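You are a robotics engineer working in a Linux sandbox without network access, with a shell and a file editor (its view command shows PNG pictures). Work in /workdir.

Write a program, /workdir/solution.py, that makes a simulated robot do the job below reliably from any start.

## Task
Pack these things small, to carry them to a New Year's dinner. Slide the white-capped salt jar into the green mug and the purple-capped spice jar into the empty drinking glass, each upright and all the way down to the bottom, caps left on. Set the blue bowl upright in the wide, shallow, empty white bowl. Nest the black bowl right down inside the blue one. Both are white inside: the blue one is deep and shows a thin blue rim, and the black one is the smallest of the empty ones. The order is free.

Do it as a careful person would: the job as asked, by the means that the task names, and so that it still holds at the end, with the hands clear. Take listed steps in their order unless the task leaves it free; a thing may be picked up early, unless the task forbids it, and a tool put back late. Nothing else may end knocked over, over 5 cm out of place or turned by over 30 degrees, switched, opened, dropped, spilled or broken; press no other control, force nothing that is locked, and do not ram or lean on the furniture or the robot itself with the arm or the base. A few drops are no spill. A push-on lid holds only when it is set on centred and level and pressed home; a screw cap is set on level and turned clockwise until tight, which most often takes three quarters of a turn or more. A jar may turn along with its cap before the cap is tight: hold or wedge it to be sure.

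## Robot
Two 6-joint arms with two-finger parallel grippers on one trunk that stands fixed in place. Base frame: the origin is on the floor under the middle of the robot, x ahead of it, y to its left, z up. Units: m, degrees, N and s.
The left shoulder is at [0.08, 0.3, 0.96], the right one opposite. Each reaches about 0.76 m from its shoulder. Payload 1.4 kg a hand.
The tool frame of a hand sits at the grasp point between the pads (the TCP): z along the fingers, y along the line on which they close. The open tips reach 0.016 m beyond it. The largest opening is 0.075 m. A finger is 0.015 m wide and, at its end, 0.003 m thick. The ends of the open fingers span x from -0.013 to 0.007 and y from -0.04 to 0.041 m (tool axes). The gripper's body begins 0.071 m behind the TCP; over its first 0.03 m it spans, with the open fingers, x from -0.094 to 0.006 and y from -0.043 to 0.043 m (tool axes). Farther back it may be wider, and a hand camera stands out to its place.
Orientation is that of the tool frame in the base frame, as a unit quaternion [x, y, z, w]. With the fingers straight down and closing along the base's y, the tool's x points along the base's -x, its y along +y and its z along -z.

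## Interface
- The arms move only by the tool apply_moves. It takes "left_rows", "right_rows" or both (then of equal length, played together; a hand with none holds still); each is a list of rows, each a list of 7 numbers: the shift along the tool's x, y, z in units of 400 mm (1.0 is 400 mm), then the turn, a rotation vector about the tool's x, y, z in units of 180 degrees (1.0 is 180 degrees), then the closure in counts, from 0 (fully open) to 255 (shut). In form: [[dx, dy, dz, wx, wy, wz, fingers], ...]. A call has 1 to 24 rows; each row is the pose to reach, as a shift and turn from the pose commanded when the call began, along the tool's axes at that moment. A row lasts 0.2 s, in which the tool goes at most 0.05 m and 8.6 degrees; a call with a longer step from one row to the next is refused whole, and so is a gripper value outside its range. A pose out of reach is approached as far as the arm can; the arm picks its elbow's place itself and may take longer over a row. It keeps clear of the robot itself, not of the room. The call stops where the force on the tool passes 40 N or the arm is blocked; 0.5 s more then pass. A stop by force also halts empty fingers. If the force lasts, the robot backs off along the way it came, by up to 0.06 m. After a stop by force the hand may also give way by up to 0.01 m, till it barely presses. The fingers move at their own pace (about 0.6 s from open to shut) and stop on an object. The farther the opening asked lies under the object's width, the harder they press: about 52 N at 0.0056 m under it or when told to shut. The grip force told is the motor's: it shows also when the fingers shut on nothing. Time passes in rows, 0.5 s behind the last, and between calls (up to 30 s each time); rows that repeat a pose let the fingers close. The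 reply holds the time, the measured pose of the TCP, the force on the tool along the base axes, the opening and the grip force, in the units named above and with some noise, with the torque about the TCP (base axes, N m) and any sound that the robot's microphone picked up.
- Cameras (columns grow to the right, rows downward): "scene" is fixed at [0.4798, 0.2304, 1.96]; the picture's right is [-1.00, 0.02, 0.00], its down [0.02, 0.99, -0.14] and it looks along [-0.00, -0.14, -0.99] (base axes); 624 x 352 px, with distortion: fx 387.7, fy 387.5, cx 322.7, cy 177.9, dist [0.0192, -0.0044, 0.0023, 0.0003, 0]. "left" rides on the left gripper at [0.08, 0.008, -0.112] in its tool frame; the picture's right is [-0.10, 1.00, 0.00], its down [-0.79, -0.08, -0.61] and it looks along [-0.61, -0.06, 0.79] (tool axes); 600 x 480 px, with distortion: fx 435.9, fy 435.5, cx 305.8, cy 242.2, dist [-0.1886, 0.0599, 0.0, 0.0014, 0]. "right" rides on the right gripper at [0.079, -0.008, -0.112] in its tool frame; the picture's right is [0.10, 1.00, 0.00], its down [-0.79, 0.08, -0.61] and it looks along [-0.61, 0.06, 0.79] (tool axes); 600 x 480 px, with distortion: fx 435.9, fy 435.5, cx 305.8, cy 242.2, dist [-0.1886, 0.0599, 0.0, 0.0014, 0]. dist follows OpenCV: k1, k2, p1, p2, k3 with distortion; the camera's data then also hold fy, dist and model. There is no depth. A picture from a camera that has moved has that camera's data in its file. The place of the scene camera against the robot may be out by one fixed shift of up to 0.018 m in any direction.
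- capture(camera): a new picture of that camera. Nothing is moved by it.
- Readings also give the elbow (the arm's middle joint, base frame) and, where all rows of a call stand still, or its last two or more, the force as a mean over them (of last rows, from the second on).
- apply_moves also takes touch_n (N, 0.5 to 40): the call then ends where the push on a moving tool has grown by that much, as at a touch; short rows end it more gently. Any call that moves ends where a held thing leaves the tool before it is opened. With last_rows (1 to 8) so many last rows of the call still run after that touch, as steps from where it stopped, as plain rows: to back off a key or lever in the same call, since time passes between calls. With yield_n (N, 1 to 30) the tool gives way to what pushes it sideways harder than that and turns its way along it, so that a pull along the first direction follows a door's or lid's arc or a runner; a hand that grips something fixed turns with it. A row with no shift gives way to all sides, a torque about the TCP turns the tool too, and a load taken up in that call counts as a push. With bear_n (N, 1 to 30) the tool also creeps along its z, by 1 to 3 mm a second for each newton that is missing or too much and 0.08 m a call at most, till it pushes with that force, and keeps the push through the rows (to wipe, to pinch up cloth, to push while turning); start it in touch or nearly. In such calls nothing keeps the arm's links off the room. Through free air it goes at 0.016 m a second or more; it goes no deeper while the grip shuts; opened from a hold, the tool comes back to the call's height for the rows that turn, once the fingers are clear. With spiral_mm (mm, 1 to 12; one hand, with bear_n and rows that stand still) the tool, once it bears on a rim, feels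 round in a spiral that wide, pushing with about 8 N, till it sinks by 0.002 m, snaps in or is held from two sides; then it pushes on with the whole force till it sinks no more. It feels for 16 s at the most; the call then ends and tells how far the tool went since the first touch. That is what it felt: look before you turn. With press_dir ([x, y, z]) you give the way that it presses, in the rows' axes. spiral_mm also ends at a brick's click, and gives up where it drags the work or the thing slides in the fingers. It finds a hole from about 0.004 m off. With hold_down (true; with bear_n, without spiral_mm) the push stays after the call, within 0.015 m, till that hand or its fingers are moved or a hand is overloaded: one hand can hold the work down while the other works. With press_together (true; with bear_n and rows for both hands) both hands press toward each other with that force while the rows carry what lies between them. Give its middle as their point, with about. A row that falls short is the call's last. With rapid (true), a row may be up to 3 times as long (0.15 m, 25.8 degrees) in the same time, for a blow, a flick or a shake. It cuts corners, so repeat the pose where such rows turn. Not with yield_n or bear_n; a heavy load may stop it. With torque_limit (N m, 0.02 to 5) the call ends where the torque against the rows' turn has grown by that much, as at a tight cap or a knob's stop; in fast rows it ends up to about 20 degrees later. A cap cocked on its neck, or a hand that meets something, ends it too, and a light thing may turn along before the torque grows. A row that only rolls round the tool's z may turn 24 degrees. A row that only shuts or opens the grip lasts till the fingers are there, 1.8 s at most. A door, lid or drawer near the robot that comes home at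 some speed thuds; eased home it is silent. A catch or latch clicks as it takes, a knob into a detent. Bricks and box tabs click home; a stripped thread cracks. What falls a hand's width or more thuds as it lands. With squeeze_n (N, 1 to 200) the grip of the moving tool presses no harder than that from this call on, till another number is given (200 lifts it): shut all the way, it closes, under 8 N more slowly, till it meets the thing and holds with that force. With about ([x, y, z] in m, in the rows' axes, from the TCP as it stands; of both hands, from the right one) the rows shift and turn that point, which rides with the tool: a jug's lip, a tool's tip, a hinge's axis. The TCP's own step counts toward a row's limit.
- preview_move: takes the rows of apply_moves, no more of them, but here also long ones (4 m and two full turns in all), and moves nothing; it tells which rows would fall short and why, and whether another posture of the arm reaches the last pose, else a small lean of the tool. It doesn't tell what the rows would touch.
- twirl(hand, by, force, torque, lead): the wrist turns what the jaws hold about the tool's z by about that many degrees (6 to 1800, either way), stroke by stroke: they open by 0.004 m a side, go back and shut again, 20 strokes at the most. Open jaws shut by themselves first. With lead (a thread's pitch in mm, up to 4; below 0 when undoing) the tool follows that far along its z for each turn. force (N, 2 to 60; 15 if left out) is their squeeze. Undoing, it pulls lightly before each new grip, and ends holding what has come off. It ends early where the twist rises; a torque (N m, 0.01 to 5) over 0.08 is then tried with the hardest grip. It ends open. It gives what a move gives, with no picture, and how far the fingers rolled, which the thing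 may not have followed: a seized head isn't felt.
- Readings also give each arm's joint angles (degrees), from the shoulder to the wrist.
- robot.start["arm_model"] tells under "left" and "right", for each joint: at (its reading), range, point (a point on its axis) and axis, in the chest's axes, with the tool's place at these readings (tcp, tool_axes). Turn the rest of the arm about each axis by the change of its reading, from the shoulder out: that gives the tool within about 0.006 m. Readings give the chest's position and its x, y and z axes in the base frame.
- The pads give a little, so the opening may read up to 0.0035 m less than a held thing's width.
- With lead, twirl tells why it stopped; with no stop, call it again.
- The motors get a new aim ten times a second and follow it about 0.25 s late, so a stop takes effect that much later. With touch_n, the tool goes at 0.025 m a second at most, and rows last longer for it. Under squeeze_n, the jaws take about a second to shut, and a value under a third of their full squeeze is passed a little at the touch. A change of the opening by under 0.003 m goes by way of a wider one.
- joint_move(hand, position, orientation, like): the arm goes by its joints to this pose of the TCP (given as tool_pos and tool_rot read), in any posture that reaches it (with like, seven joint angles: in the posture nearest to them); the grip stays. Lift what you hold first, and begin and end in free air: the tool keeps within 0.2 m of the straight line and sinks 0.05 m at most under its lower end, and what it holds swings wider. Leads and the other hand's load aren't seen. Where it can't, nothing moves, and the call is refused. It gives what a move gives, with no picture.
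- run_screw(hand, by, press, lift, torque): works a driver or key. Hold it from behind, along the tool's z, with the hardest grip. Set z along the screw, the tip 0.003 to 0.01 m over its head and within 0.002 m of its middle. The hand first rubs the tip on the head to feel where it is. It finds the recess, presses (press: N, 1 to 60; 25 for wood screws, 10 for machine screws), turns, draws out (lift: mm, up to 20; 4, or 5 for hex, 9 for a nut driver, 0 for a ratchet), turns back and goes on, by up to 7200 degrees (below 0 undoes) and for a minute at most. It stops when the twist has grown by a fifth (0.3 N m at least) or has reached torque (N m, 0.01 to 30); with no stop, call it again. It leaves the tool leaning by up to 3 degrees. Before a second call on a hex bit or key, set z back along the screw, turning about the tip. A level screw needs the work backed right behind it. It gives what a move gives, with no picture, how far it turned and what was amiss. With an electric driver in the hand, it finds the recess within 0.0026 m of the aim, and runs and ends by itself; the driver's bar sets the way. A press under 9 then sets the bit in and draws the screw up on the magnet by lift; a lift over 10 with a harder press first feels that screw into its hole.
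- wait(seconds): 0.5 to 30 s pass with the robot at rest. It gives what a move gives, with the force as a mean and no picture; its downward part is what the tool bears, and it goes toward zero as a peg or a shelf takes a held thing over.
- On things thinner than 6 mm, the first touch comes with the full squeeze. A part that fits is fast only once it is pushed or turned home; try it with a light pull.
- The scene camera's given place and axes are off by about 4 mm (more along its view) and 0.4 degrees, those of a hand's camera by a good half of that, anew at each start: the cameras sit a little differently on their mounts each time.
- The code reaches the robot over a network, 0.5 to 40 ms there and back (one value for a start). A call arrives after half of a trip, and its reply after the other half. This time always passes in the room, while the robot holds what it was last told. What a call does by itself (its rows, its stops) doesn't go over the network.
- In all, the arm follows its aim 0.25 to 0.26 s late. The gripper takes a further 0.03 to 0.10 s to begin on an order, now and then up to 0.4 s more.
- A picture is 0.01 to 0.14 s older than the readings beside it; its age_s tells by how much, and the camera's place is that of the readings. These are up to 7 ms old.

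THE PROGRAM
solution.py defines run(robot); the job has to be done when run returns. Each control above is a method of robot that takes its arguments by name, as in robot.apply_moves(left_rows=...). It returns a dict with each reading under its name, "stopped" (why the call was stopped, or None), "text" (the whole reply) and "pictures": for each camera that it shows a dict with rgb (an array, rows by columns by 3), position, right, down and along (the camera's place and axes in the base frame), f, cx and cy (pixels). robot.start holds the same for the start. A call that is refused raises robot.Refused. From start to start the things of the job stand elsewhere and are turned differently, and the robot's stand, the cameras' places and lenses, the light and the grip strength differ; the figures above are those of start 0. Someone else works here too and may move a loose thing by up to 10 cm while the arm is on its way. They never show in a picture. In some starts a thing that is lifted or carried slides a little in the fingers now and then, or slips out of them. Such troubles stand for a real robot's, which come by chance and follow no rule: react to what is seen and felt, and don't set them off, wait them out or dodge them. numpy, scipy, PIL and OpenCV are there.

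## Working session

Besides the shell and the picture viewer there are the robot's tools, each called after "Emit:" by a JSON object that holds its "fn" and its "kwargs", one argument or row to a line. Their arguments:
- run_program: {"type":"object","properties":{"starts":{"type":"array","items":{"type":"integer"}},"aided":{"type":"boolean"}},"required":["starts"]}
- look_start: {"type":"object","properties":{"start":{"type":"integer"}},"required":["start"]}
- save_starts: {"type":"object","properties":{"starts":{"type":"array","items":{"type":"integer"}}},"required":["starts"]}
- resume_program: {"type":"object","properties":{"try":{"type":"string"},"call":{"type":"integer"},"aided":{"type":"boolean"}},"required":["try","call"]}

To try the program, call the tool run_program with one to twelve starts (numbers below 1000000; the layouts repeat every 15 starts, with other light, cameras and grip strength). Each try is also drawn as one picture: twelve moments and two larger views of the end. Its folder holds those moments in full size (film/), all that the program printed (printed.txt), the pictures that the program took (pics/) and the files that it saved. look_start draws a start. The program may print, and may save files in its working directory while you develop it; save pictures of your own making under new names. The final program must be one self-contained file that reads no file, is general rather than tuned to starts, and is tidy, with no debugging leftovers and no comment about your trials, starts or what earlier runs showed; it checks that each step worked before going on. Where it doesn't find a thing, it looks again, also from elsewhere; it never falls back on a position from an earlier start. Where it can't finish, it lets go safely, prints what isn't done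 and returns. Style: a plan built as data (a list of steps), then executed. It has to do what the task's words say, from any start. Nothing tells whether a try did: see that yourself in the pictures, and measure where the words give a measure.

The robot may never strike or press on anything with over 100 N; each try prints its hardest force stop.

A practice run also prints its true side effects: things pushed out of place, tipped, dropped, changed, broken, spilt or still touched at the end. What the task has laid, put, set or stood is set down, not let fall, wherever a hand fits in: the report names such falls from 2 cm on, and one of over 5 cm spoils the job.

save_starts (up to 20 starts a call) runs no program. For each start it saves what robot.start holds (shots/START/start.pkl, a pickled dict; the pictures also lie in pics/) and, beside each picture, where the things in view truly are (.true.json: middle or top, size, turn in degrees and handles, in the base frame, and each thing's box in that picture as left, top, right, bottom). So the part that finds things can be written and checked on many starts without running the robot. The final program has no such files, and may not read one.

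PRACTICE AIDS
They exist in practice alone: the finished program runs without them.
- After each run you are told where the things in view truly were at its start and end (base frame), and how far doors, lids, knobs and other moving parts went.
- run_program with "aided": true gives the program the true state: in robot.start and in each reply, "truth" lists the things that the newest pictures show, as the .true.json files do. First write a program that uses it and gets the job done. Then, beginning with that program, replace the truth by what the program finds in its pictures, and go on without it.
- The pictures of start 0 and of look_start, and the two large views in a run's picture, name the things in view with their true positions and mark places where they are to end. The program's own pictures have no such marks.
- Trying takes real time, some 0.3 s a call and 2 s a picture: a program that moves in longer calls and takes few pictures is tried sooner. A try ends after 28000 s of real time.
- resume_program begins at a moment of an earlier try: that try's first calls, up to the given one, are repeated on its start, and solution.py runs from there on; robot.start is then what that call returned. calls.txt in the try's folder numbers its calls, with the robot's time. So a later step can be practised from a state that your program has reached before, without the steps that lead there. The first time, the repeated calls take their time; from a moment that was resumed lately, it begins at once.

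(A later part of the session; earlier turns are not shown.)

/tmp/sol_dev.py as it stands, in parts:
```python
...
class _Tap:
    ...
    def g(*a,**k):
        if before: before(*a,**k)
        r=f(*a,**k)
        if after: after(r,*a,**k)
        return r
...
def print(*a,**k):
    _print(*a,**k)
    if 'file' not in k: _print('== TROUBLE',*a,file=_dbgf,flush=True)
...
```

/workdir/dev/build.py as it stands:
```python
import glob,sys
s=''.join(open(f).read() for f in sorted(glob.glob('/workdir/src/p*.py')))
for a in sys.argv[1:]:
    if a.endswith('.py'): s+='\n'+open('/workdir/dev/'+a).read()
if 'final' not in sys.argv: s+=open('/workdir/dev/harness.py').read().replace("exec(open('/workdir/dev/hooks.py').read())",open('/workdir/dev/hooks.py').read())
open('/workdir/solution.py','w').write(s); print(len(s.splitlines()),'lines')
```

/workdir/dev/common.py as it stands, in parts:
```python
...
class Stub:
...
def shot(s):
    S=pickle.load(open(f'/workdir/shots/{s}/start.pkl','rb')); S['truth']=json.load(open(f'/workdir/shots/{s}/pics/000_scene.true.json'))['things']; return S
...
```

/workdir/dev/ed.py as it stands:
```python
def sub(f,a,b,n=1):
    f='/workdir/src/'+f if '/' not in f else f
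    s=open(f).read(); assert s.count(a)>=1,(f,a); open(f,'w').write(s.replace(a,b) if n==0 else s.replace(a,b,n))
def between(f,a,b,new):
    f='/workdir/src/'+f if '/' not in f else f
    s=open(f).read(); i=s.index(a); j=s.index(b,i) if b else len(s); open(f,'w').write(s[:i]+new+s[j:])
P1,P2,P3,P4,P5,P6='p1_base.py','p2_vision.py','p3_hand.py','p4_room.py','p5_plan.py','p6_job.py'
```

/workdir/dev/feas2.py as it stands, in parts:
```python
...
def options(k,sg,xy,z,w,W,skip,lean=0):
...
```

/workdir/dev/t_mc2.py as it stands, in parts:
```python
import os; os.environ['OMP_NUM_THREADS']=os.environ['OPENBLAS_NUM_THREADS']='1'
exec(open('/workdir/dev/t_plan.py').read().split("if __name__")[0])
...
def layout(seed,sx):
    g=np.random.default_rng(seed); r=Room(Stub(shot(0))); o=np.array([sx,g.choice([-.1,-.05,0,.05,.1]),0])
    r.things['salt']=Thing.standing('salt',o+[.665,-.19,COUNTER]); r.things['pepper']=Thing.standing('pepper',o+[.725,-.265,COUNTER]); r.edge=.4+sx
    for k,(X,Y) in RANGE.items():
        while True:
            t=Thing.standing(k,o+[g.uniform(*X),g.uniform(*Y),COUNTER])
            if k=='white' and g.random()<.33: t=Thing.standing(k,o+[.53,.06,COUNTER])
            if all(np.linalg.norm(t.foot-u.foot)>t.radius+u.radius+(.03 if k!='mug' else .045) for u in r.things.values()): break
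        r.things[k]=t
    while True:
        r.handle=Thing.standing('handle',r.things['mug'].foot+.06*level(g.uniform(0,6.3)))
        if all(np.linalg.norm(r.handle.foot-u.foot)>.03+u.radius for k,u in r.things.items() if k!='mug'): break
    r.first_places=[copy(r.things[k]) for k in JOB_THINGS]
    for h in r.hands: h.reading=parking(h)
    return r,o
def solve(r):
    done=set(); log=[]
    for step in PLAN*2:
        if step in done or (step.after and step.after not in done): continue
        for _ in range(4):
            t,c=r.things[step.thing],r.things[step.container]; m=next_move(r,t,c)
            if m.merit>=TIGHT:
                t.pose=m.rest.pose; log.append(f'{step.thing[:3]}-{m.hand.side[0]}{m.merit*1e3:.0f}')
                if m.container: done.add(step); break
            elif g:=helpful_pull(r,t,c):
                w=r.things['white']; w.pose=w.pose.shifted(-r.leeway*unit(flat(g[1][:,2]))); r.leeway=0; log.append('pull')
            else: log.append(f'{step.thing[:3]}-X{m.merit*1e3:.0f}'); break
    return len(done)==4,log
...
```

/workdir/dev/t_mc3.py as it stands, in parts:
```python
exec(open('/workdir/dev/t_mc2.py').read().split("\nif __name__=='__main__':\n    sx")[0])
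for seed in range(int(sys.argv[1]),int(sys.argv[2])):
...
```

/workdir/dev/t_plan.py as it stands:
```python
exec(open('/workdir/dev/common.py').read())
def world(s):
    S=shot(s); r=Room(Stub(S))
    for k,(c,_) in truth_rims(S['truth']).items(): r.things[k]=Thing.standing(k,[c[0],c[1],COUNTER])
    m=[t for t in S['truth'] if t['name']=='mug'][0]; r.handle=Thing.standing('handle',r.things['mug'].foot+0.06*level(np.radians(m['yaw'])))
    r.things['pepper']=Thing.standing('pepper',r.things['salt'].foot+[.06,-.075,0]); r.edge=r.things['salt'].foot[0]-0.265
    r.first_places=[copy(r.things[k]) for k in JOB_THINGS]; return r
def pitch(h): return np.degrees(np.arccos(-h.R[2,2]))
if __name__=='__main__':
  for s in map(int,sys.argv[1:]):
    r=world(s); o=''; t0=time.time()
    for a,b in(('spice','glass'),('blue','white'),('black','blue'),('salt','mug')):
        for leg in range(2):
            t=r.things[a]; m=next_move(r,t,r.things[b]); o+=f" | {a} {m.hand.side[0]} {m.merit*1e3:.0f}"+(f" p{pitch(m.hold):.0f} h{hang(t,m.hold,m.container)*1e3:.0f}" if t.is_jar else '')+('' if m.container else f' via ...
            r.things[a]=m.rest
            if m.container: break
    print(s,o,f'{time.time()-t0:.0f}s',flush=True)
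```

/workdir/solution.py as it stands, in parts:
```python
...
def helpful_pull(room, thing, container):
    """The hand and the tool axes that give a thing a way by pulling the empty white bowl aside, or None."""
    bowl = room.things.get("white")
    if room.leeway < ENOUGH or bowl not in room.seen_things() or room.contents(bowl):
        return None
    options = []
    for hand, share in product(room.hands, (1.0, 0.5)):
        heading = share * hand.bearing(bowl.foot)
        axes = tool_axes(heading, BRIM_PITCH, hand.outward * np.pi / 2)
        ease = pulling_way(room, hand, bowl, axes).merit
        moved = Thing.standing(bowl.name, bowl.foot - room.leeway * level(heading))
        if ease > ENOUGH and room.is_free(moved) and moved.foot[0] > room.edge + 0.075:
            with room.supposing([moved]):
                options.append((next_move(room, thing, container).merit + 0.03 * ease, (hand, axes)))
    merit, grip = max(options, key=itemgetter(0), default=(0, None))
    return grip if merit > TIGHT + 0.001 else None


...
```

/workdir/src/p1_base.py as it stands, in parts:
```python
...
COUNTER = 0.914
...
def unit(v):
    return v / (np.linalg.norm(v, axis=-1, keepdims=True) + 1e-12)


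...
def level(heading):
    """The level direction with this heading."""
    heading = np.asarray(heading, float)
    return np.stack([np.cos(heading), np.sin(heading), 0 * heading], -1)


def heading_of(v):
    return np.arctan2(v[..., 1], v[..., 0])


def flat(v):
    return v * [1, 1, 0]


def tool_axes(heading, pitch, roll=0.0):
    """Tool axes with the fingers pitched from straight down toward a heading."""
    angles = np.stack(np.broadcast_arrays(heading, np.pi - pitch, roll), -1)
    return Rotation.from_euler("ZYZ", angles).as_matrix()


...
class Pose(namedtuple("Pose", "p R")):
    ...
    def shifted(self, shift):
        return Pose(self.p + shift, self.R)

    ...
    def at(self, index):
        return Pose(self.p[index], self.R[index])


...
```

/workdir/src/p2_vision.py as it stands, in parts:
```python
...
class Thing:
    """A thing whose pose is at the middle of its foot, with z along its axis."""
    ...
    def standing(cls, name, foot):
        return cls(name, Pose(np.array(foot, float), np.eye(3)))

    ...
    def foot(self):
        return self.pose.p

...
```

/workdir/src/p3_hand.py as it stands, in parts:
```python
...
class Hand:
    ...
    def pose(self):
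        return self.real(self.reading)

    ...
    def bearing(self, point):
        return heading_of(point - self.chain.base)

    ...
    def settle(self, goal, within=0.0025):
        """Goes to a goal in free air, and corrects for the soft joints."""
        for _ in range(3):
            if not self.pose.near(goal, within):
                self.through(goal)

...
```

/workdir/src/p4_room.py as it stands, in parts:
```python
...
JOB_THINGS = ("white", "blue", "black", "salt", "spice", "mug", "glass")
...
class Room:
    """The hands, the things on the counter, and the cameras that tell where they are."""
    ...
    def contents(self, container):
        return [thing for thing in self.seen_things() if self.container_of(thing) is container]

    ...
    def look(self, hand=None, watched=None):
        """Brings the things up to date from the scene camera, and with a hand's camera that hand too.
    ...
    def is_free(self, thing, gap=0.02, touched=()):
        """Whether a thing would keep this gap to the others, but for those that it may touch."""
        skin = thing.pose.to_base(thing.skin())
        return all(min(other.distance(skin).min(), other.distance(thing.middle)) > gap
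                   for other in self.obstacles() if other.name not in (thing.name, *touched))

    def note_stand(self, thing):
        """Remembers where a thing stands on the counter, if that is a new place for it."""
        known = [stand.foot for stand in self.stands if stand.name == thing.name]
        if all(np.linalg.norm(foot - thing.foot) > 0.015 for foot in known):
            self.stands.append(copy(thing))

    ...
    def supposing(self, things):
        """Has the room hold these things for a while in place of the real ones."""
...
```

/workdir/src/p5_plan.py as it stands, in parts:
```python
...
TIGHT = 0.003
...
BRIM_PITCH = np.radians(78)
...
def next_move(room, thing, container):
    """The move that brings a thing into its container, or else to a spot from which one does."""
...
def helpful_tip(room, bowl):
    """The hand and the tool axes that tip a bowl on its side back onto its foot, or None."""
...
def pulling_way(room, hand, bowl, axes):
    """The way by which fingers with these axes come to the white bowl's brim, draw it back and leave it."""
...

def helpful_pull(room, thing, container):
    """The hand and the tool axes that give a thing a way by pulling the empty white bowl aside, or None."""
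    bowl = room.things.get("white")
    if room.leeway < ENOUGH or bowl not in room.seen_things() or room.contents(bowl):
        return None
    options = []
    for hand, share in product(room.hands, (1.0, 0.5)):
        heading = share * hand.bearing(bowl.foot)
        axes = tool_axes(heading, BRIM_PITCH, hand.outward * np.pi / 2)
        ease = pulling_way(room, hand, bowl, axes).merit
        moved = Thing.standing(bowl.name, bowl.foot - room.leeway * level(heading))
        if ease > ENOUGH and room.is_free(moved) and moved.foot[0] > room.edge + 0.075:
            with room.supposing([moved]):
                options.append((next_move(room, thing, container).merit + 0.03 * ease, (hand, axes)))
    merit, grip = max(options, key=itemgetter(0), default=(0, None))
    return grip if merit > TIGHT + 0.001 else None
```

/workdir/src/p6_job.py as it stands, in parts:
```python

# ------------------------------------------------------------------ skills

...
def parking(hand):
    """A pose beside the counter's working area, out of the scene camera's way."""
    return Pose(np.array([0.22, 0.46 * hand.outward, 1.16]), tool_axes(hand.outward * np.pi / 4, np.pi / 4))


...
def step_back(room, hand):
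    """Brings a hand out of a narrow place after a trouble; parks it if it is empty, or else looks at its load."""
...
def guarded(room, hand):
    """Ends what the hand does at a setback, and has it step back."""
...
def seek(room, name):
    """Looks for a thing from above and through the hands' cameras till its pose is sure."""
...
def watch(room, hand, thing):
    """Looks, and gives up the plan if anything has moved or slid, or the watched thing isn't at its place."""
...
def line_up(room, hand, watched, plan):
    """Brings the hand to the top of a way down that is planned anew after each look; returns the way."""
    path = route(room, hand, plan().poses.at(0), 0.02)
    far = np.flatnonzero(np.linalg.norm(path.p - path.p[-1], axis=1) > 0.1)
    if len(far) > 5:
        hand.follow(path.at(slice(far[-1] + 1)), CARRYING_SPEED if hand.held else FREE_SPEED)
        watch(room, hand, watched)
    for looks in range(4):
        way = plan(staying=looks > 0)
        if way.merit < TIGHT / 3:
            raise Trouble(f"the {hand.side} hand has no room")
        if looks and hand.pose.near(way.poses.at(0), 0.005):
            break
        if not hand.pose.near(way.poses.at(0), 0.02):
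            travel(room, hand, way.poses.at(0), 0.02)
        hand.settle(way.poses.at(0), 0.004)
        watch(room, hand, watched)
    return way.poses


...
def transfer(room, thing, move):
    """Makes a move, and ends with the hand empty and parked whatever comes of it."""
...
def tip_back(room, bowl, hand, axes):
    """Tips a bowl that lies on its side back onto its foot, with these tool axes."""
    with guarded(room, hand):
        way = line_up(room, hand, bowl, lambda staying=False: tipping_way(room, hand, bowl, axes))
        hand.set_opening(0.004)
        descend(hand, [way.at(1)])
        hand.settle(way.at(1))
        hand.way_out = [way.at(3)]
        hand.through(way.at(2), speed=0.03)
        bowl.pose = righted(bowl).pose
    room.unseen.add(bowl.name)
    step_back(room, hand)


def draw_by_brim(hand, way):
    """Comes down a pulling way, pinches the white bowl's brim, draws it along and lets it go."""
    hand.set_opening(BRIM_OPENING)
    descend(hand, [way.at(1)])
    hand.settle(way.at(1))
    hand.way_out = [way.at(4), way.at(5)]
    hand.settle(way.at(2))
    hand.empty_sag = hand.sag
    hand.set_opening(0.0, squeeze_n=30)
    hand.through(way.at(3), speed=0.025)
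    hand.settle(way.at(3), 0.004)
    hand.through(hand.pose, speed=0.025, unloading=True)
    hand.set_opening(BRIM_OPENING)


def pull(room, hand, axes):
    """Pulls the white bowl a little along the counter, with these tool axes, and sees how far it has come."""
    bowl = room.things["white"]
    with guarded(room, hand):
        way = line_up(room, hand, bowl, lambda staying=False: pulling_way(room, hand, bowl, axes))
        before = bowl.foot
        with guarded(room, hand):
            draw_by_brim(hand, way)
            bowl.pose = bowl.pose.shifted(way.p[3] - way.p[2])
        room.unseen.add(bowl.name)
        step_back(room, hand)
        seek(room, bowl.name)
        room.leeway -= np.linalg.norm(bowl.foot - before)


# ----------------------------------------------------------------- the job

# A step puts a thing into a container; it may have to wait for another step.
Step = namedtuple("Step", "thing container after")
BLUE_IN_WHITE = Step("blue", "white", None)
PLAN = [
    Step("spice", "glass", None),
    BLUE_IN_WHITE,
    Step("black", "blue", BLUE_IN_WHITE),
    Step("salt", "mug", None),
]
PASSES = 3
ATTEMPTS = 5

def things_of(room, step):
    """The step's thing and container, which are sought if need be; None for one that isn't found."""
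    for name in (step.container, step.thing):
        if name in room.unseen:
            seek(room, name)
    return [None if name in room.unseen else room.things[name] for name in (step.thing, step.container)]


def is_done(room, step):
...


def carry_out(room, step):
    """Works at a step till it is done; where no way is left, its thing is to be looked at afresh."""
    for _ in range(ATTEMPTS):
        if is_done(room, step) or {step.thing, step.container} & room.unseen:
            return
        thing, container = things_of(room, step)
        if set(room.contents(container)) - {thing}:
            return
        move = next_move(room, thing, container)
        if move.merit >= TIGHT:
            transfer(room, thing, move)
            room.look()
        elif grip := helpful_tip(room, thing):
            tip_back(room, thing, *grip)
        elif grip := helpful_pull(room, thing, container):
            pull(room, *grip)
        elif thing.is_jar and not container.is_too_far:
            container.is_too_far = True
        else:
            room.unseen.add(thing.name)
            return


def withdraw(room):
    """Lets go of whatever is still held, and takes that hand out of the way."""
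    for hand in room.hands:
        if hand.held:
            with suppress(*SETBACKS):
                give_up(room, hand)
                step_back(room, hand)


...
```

View /tmp/m.png

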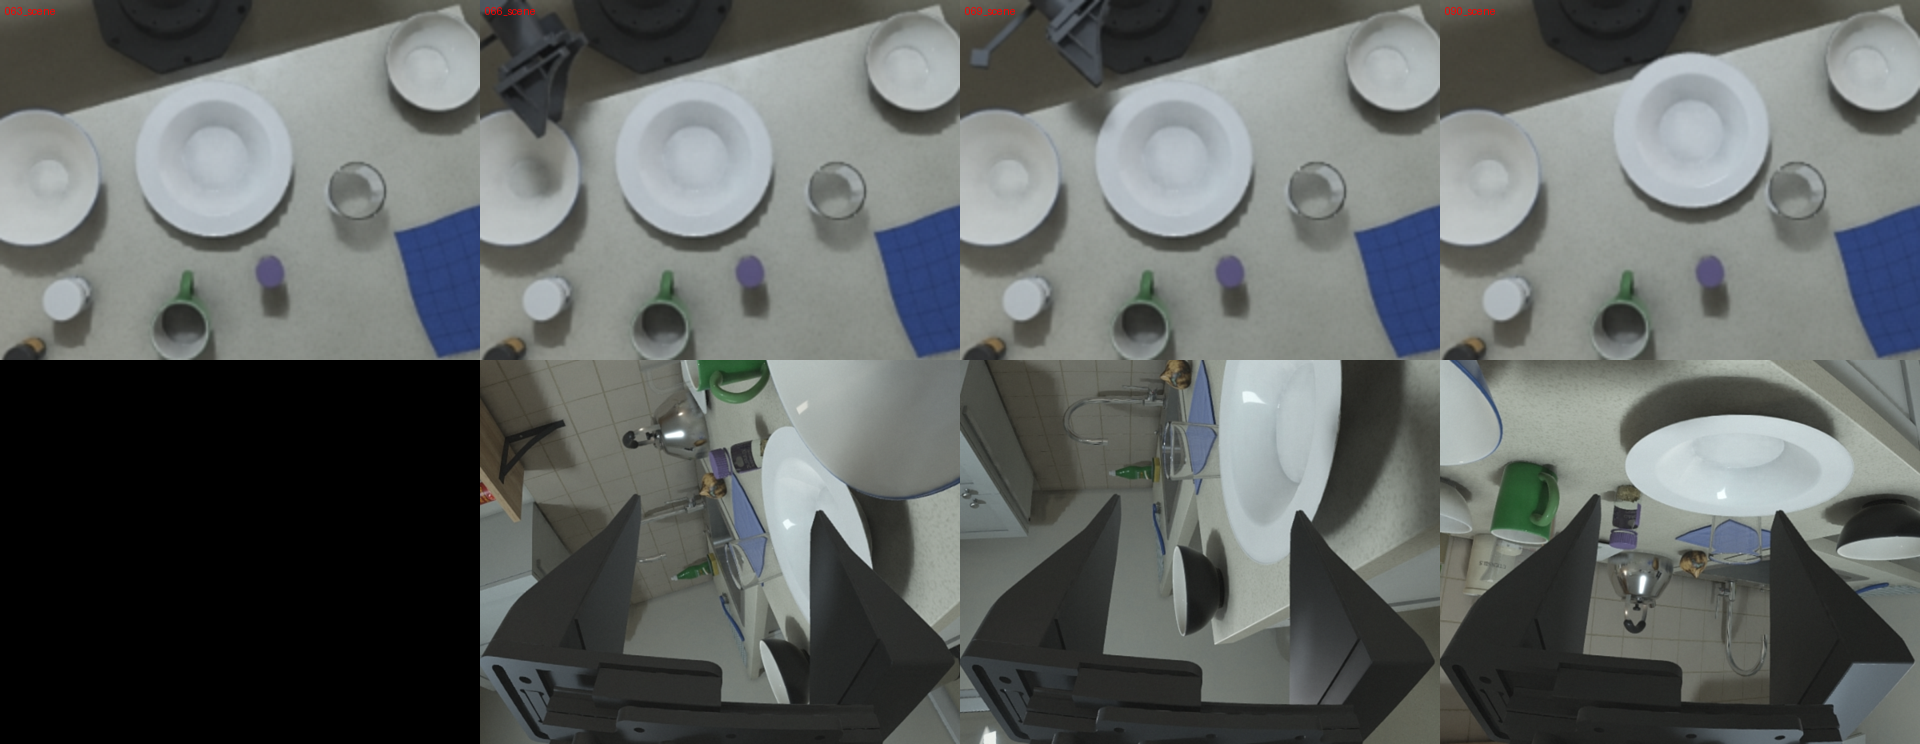

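```bash
cd /workdir; grep -n '"white"' src/p2_vision.py src/p1_base.py | head -3 | cut -c1-200; sed -i 's/r\.first_places=/r.stands=/' dev/t_mc2.py dev/t_plan.py; cat > /tmp/t7.py <<'E'
exec(open('/workdir/dev/common.py').read())
def mk(w):
    r=Room(Stub(shot(14)))
    for k,p in dict(white=(.58,.01),blue=(.541,-.241),black=(.536,.362),glass=(.685,.19),spice=(.758,.042),mug=(.796,-.095),salt=(.715,-.24),pepper=(.775,-.315)).items(): r.things[k]=Thing.standing(k,np.r_[p,COUNTER])
    r.edge=.45; r.handle=Thing.standing('handle',r.things['mug'].foot+.06*level(np.radians(159)))
    for k in JOB_THINGS: r.note_stand(r.things[k])
    for h in r.hands: h.reading=parking(h)
    r.things['white']=Thing.standing('white',np.r_[w,COUNTER]); return r
if __name__=='__main__':
  for w in [(.58,.01),(.556,.074)]:
    r=mk(w); t,c=r.things['spice'],r.things['glass']; t0=time.time(); m=next_move(r,t,c); print(w,'move',m.merit*1e3,time.time()-t0); g=helpful_pull(r,t,c); print('pull',g and (g[0].side,np.degrees(heading_of(g[1][:,2]))))
    bowl=r.things['white']
    for hand in r.hands:
        for share in (1.5,1,.5,0):
            h=share*hand.bearing(bowl.foot); axes=tool_axes(h,BRIM_PITCH,hand.outward*np.pi/2); mv=Thing.standing('white',bowl.foot-r.leeway*level(h))
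            with r.supposing([mv]): m=next_move(r,t,c)
            print('  ',hand.side,share,'heading',np.degrees(h).round(),'ease',round(pulling_way(r,hand,bowl,axes).merit*1e3),'free',r.is_free(mv),'x',round((mv.foot[0]-r.edge)*1e3),'merit',round(m.merit*1e3,1),m.hand and m.hand.side,bool(m.container))
E
python3 /tmp/t7.py
```

```text
src/p2_vision.py:35:    "white": Shape("white bowl", [(.055, 0), (.085, .036), (.115, .041), (.115, .045)], .009,
(0.58, 0.01) move 0.0 0.24851679801940918
pull ('left', np.float64(-14.571692715651121))
   left 1.5 heading -44.0 ease 12 free True x 103 merit 0.0 None False
   left 1 heading -29.0 ease 20 free True x 97 merit 0.0 None False
   left 0.5 heading -15.0 ease 21 free True x 93 merit 6.5 left True
   left 0 heading -0.0 ease 23 free True x 92 merit 6.5 left True
   right 1.5 heading 46.0 ease -31 free True x 104 merit 6.5 left True
   right 1 heading 31.0 ease 18 free True x 97 merit 6.5 left True
   right 0.5 heading 15.0 ease 21 free True x 93 merit 6.5 left True
   right 0 heading 0.0 ease 23 free True x 92 merit 6.5 left True
(0.556, 0.074) move 0.0 0.23240160942077637
pull None
   left 1.5 heading -37.0 ease 19 free True x 76 merit 0.0 None False
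   left 1 heading -24.0 ease 21 free True x 71 merit 0.0 None False
   left 0.5 heading -12.0 ease 23 free True x 69 merit 0.0 None False
   left 0 heading -0.0 ease 23 free True x 68 merit 1.4 left True
   right 1.5 heading 56.0 ease -21 free True x 84 merit 0.6 left True
   right 1 heading 37.0 ease 20 free True x 76 merit 1.6 left True
   right 0.5 heading 19.0 ease 23 free True x 70 merit 1.6 left True
   right 0 heading 0.0 ease 23 free True x 68 merit 1.4 left True
```

```bash
cd /workdir; nproc; cat dev/t_plan.py | cut -c1-260; ls dev/*.pkl dev/*.json 2>/dev/null
```

```text
2
exec(open('/workdir/dev/common.py').read())
def world(s):
    S=shot(s); r=Room(Stub(S))
    for k,(c,_) in truth_rims(S['truth']).items(): r.things[k]=Thing.standing(k,[c[0],c[1],COUNTER])
    m=[t for t in S['truth'] if t['name']=='mug'][0]; r.handle=Thing.standing('handle',r.things['mug'].foot+0.06*level(np.radians(m['yaw'])))
    r.things['pepper']=Thing.standing('pepper',r.things['salt'].foot+[.06,-.075,0]); r.edge=r.things['salt'].foot[0]-0.265
    r.stands=[copy(r.things[k]) for k in JOB_THINGS]; return r
def pitch(h): return np.degrees(np.arccos(-h.R[2,2]))
if __name__=='__main__':
  for s in map(int,sys.argv[1:]):
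    r=world(s); o=''; t0=time.time()
    for a,b in(('spice','glass'),('blue','white'),('black','blue'),('salt','mug')):
        for leg in range(2):
            t=r.things[a]; m=next_move(r,t,r.things[b]); o+=f" | {a} {m.hand.side[0]} {m.merit*1e3:.0f}"+(f" p{pitch(m.hold):.0f} h{hang(t,m.hold,m.container)*1e3:.0f}" if t.is_jar else '')+('' if m.container else f' via{m.rest.foot[:2]}')
            r.things[a]=m.rest
            if m.container: break
    print(s,o,f'{time.time()-t0:.0f}s',flush=True)
dev/resume.json
```

```bash
cd /workdir; grep -h "has moved" runs/*/printed.txt | sort | uniq -c
```

```text
      2 blue bowl: the blue bowl has moved
      1 blue the blue bowl has moved
      4 salt the salt jar has moved
      1 spice jar: the black bowl has moved
      4 the black bowl has moved
     10 the blue bowl has moved
      2 the green mug has moved
     12 the salt jar has moved
      6 the white bowl has moved
```

```bash
cd /workdir; cat > dev/t_mv.py <<'E'
import os; os.environ['OMP_NUM_THREADS']=os.environ['OPENBLAS_NUM_THREADS']='1'
exec(open('/workdir/dev/t_mc2.py').read().split("if __name__=='__main__':\n    sx")[0])
def true_world(s):
    r=world(s)
    if 'spice' not in r.things: raise KeyError
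    for h in r.hands: h.reading=parking(h)
    return r
def moved(s,k,n):
    r=true_world(s); g=np.random.default_rng([s,JOB_THINGS.index(k),n]); t=r.things[k]
    for _ in range(200):
        d=g.uniform(.04,.1)*level(g.uniform(0,6.3)); u=Thing.standing(k,t.foot+d)
        if u.foot[0]>r.edge+.8*u.radius and r.is_free(u,.01,['handle']*(k=='mug')) and u.foot[0]<r.edge+.37: break
    else: return None,None
    r.things[k]=u
    if k=='mug': r.handle=Thing.standing('handle',r.handle.foot+d)
    return r,d
def solve(r):
    done=set(); log=[]
    for step in PLAN*2:
        if step in done or (step.after and step.after not in done): continue
        for _ in range(5):
            t,c=r.things[step.thing],r.things[step.container]; m=next_move(r,t,c)
            if m.merit>=TIGHT:
                t.pose=m.rest.pose; log.append(f'{step.thing[:3]}-{m.hand.side[0]}{m.merit*1e3:.0f}')
                if m.container: done.add(step); break
            elif g:=helpful_pull(r,t,c):
                w=r.things['white']; w.pose=w.pose.shifted(-r.leeway*unit(flat(g[1][:,2]))); r.leeway=0; log.append('pull')
            elif t.is_jar and not c.is_too_far: c.is_too_far=True
            else: log.append(f'{step.thing[:3]}-X{m.merit*1e3:.1f}'); break
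    return len(done)==4,log
if __name__=='__main__':
  for n in range(3):
    for s in range(int(sys.argv[1]),15,2):
        for k in ('white','glass','mug','spice','salt'):
            try: r,d=moved(s,k,n)
            except Exception as e: print('skip',s,k,repr(e)); continue
            if r is None: continue
            far=min(np.linalg.norm((r.things[k].foot-h.chain.base)[:2]) for h in r.hands); t0=time.time(); ok,log=solve(r)
            print('ok  ' if ok else 'FAIL',s,k,n,(d[:2]*1e3).round(),f'far {far:.3f}',' '.join(log),f'{time.time()-t0:.0f}s',flush=True)
E
for i in 0 1; do (timeout 280 python3 dev/t_mv.py $i > /tmp/mv$i.txt 2>&1 &) ; done; sleep 200; cat /tmp/mv?.txt | awk '{print $1,$3}' | sort | uniq -c; grep -h FAIL /tmp/mv?.txt | sort -k3,3 | cut -c1-130; grep -h skip /tmp/mv?.txt | head -3
```

```text
      1 FAIL white
      8 ok glass
      8 ok mug
      7 ok salt
      8 ok spice
      8 ok white
FAIL 8 white 0 [59. -4.] far 0.581 spi-l23 blu-r25 bla-l23 sal-X1.7 sal-X1.7 23s
```

```bash
cd /workdir; pkill -f t_mv.py; python3 - <<'E'
exec(open('dev/ed.py').read())
sub(P5,'''def helpful_pull(room, thing, container):
    """The hand and the tool axes that give a thing a way by pulling the empty white bowl aside, or None."""''','''def helpful_pull(room, thing, container, move):
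    """The hand and the tool axes that better a thing's move by pulling the empty white bowl aside, or None."""''')
sub(P5,'''    return grip if merit > TIGHT + 0.001 else None''','''    return grip if merit > move.merit + TIGHT / 2 else None''')
sub(P6,'''        if way.merit < TIGHT / 3:''','''        if way.merit <= 0:''')
sub(P6,'''def draw_by_brim(hand, way):''','''def draw_by_brim(room, hand, way):''')
sub(P6,'''    hand.settle(way.at(1))
    hand.way_out = [way.at(4), way.at(5)]
''','''    hand.settle(way.at(1))
    watch(room, hand, None)
    hand.way_out = [way.at(4), way.at(5)]
''')
between(P6,'def pull(','# ------','''def pull(room, hand, axes):
    """Pulls the white bowl a little along the counter, with these tool axes, and sees how far it has come.

    A bowl that has gone another way was moved by someone else, which doesn't count against the leeway.
    """
    bowl = room.things["white"]
    with guarded(room, hand):
        way = line_up(room, hand, bowl, lambda staying=False: pulling_way(room, hand, bowl, axes))
        before, drawn = bowl.foot, way.p[3] - way.p[2]
        with guarded(room, hand):
            draw_by_brim(room, hand, way)
            bowl.pose = bowl.pose.shifted(drawn)
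        room.unseen.add(bowl.name)
        step_back(room, hand)
        seek(room, bowl.name)
        if np.linalg.norm(bowl.foot - before - drawn / 2) < room.leeway / 2 + 0.015:
            room.leeway -= np.linalg.norm(bowl.foot - before)


''')
between(P6,'def carry_out(','def withdraw','''def carry_out(room, step):
    """Works at a step till it is done, by a tight move only if nothing else helps.

    Where no way is left, its thing is to be looked at afresh.
    """
    for _ in range(ATTEMPTS):
        if is_done(room, step) or {step.thing, step.container} & room.unseen:
            return
        thing, container = things_of(room, step)
        if set(room.contents(container)) - {thing}:
            return
        move = next_move(room, thing, container)
        is_tight = move.merit < TIGHT
        if is_tight and (grip := helpful_tip(room, thing)):
            tip_back(room, thing, *grip)
        elif is_tight and (grip := helpful_pull(room, thing, container, move)):
            pull(room, *grip)
        elif is_tight and thing.is_jar and not container.is_too_far:
            container.is_too_far = True
        elif move.merit > 0:
            transfer(room, thing, move)
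            room.look()
        else:
            room.unseen.add(thing.name)
            return


''')
sub(P6,'ATTEMPTS = 5','ATTEMPTS = 6')
E
sed -i 's/g=helpful_pull(r,t,c)/g=helpful_pull(r,t,c,m)/' /tmp/t7.py; python3 /tmp/t7.py | grep -v "^  "; grep -n "way.merit\|\.merit" src/p5_plan.py src/p6_job.py | cut -c1-160; grep -n "def spare" -A14 src/p1_base.py
```

```text
(0.58, 0.01) move 0.0 0.30319905281066895
pull ('left', np.float64(-14.571692715651121))
(0.556, 0.074) move 0.0 0.30075716972351074
pull ('right', np.float64(37.01191947133021))
src/p5_plan.py:196:    picks = [way_down(room, *grip, thing, room.container_of(thing), picking=True).merit for grip in grips]
src/p5_plan.py:201:                merits = pick_merit, way_down(room, *grip, rest, container).merit
src/p5_plan.py:217:    if move.merit < ENOUGH:
src/p5_plan.py:228:    if move.merit < ENOUGH + 0.002:
src/p5_plan.py:230:            if first.merit > move.merit:
src/p5_plan.py:231:                relay = first._replace(merit=min(first.merit, packing_move(room, first.rest, container).merit))
src/p5_plan.py:232:                move = max(move, relay, key=lambda option: option.merit + 0.003 * bool(option.container))
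src/p5_plan.py:272:        options += [(min(way.merit, ENOUGH) - 0.01 * cost, way.poses, spot)] * bool(way.merit > TIGHT)
src/p5_plan.py:301:        options.append((min(tipping_way(room, hand, bowl, axes).merit, 0.015) - 0.002 * pitch, (hand, axes)))
src/p5_plan.py:326:        ease = pulling_way(room, hand, bowl, axes).merit
src/p5_plan.py:330:                options.append((next_move(room, thing, container).merit + 0.03 * ease, (hand, axes)))
src/p5_plan.py:332:    return grip if merit > move.merit + TIGHT / 2 else None
src/p6_job.py:144:        if way.merit <= 0:
src/p6_job.py:261:        merit = way_down(room, hand, hand.grip.inverse(), rest).merit
src/p6_job.py:392:        is_tight = move.merit < TIGHT
src/p6_job.py:399:        elif move.merit > 0:
209:    def spare(self, pose, offsets):
210-        """What is left of the reach and the joints' ranges, in metres; below 0 is out of reach."""
211-        angles, stretch = self.joints(pose)
212-        angles = angles - offsets
213-        room = np.minimum(angles - self.limits[:, 0], self.limits[:, 1] - angles)
214-        return np.minimum(stretch, 0.15 * room.min(-1))
```

```bash
cd /workdir; python3 - <<'E'
exec(open('dev/ed.py').read())
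sub(P5,'''            with room.supposing([moved]):
                options.append((next_move(room, thing, container).merit + 0.03 * ease, (hand, axes)))
    merit, grip = max(options, key=itemgetter(0), default=(0, None))
    return grip if merit > move.merit + TIGHT / 2 else None''','''            with room.supposing([moved]):
                gain = next_move(room, thing, container).merit - max(move.merit, 0)
            options += [(gain + 0.03 * ease, (hand, axes))] * bool(gain > TIGHT / 3)
    return max(options, key=itemgetter(0), default=(0, None))[1]''')
sub(P6,'''        elif is_tight and thing.is_jar and not container.is_too_far:
            container.is_too_far = True
        elif move.merit > 0:
            transfer(room, thing, move)
            room.look()
''','''        elif move.merit > 0:
            transfer(room, thing, move)
            room.look()
        elif thing.is_jar and not container.is_too_far:
            container.is_too_far = True
''')
sub(P6,"by a tight move only if nothing else helps.","by a tight move only if no tip or pull makes room.")
E
python3 /tmp/t7.py | grep -v "^  "; python3 dev/build.py final; cp solution.py dev/final_v9.py; cp -r src dev/src_bak13; awk 'length>120' solution.py; grep -n -i -E "debug|truth|open\(|dbg" solution.py; diff dev/final_v8.py solution.py
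```

```text
(0.58, 0.01) move 0.0 0.32160139083862305
pull ('left', np.float64(-14.571692715651121))
(0.556, 0.074) move 0.0 0.30396151542663574
pull ('right', np.float64(37.01191947133021))
2196 lines
1752,1753c1752,1753
< def helpful_pull(room, thing, container):
<     """The hand and the tool axes that give a thing a way by pulling the empty white bowl aside, or None."""
---
> def helpful_pull(room, thing, container, move):
>     """The hand and the tool axes that better a thing's move by pulling the empty white bowl aside, or None."""
1765,1767c1765,1767
<                 options.append((next_move(room, thing, container).merit + 0.03 * ease, (hand, axes)))
<     merit, grip = max(options, key=itemgetter(0), default=(0, None))
<     return grip if merit > TIGHT + 0.001 else None
---
>                 gain = next_move(room, thing, container).merit - max(move.merit, 0)
>             options += [(gain + 0.03 * ease, (hand, axes))] * bool(gain > TIGHT / 3)
>     return max(options, key=itemgetter(0), default=(0, None))[1]
1911c1911
<         if way.merit < TIGHT / 3:
---
>         if way.merit <= 0:
2083c2083
< def draw_by_brim(hand, way):
---
> def draw_by_brim(room, hand, way):
2087a2088
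>     watch(room, hand, None)
2099c2100,2103
<     """Pulls the white bowl a little along the counter, with these tool axes, and sees how far it has come."""
---
>     """Pulls the white bowl a little along the counter, with these tool axes, and sees how far it has come.
> 
>     A bowl that has gone another way was moved by someone else, which doesn't count against the leeway.
>     """
2103c2107
<         before = bowl.foot
---
>         before, drawn = bowl.foot, way.p[3] - way.p[2]
2105,2106c2109,2110
<             draw_by_brim(hand, way)
<             bowl.pose = bowl.pose.shifted(way.p[3] - way.p[2])
---
>             draw_by_brim(room, hand, way)
>             bowl.pose = bowl.pose.shifted(drawn)
2110c2114,2115
<         room.leeway -= np.linalg.norm(bowl.foot - before)
---
>         if np.linalg.norm(bowl.foot - before - drawn / 2) < room.leeway / 2 + 0.015:
>             room.leeway -= np.linalg.norm(bowl.foot - before)
2125c2130
< ATTEMPTS = 5
---
> ATTEMPTS = 6
2143c2148,2151
<     """Works at a step till it is done; where no way is left, its thing is to be looked at afresh."""
---
>     """Works at a step till it is done, by a tight move only if no tip or pull makes room.
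> 
>     Where no way is left, its thing is to be looked at afresh.
>     """
2151,2154c2159,2160
<         if move.merit >= TIGHT:
<             transfer(room, thing, move)
<             room.look()
<         elif grip := helpful_tip(room, thing):
---
>         is_tight = move.merit < TIGHT
>         if is_tight and (grip := helpful_tip(room, thing)):
2156c2162
<         elif grip := helpful_pull(room, thing, container):
---
>         elif is_tight and (grip := helpful_pull(room, thing, container, move)):
2157a2164,2166
>         elif move.merit > 0:
>             transfer(room, thing, move)
>             room.look()
```

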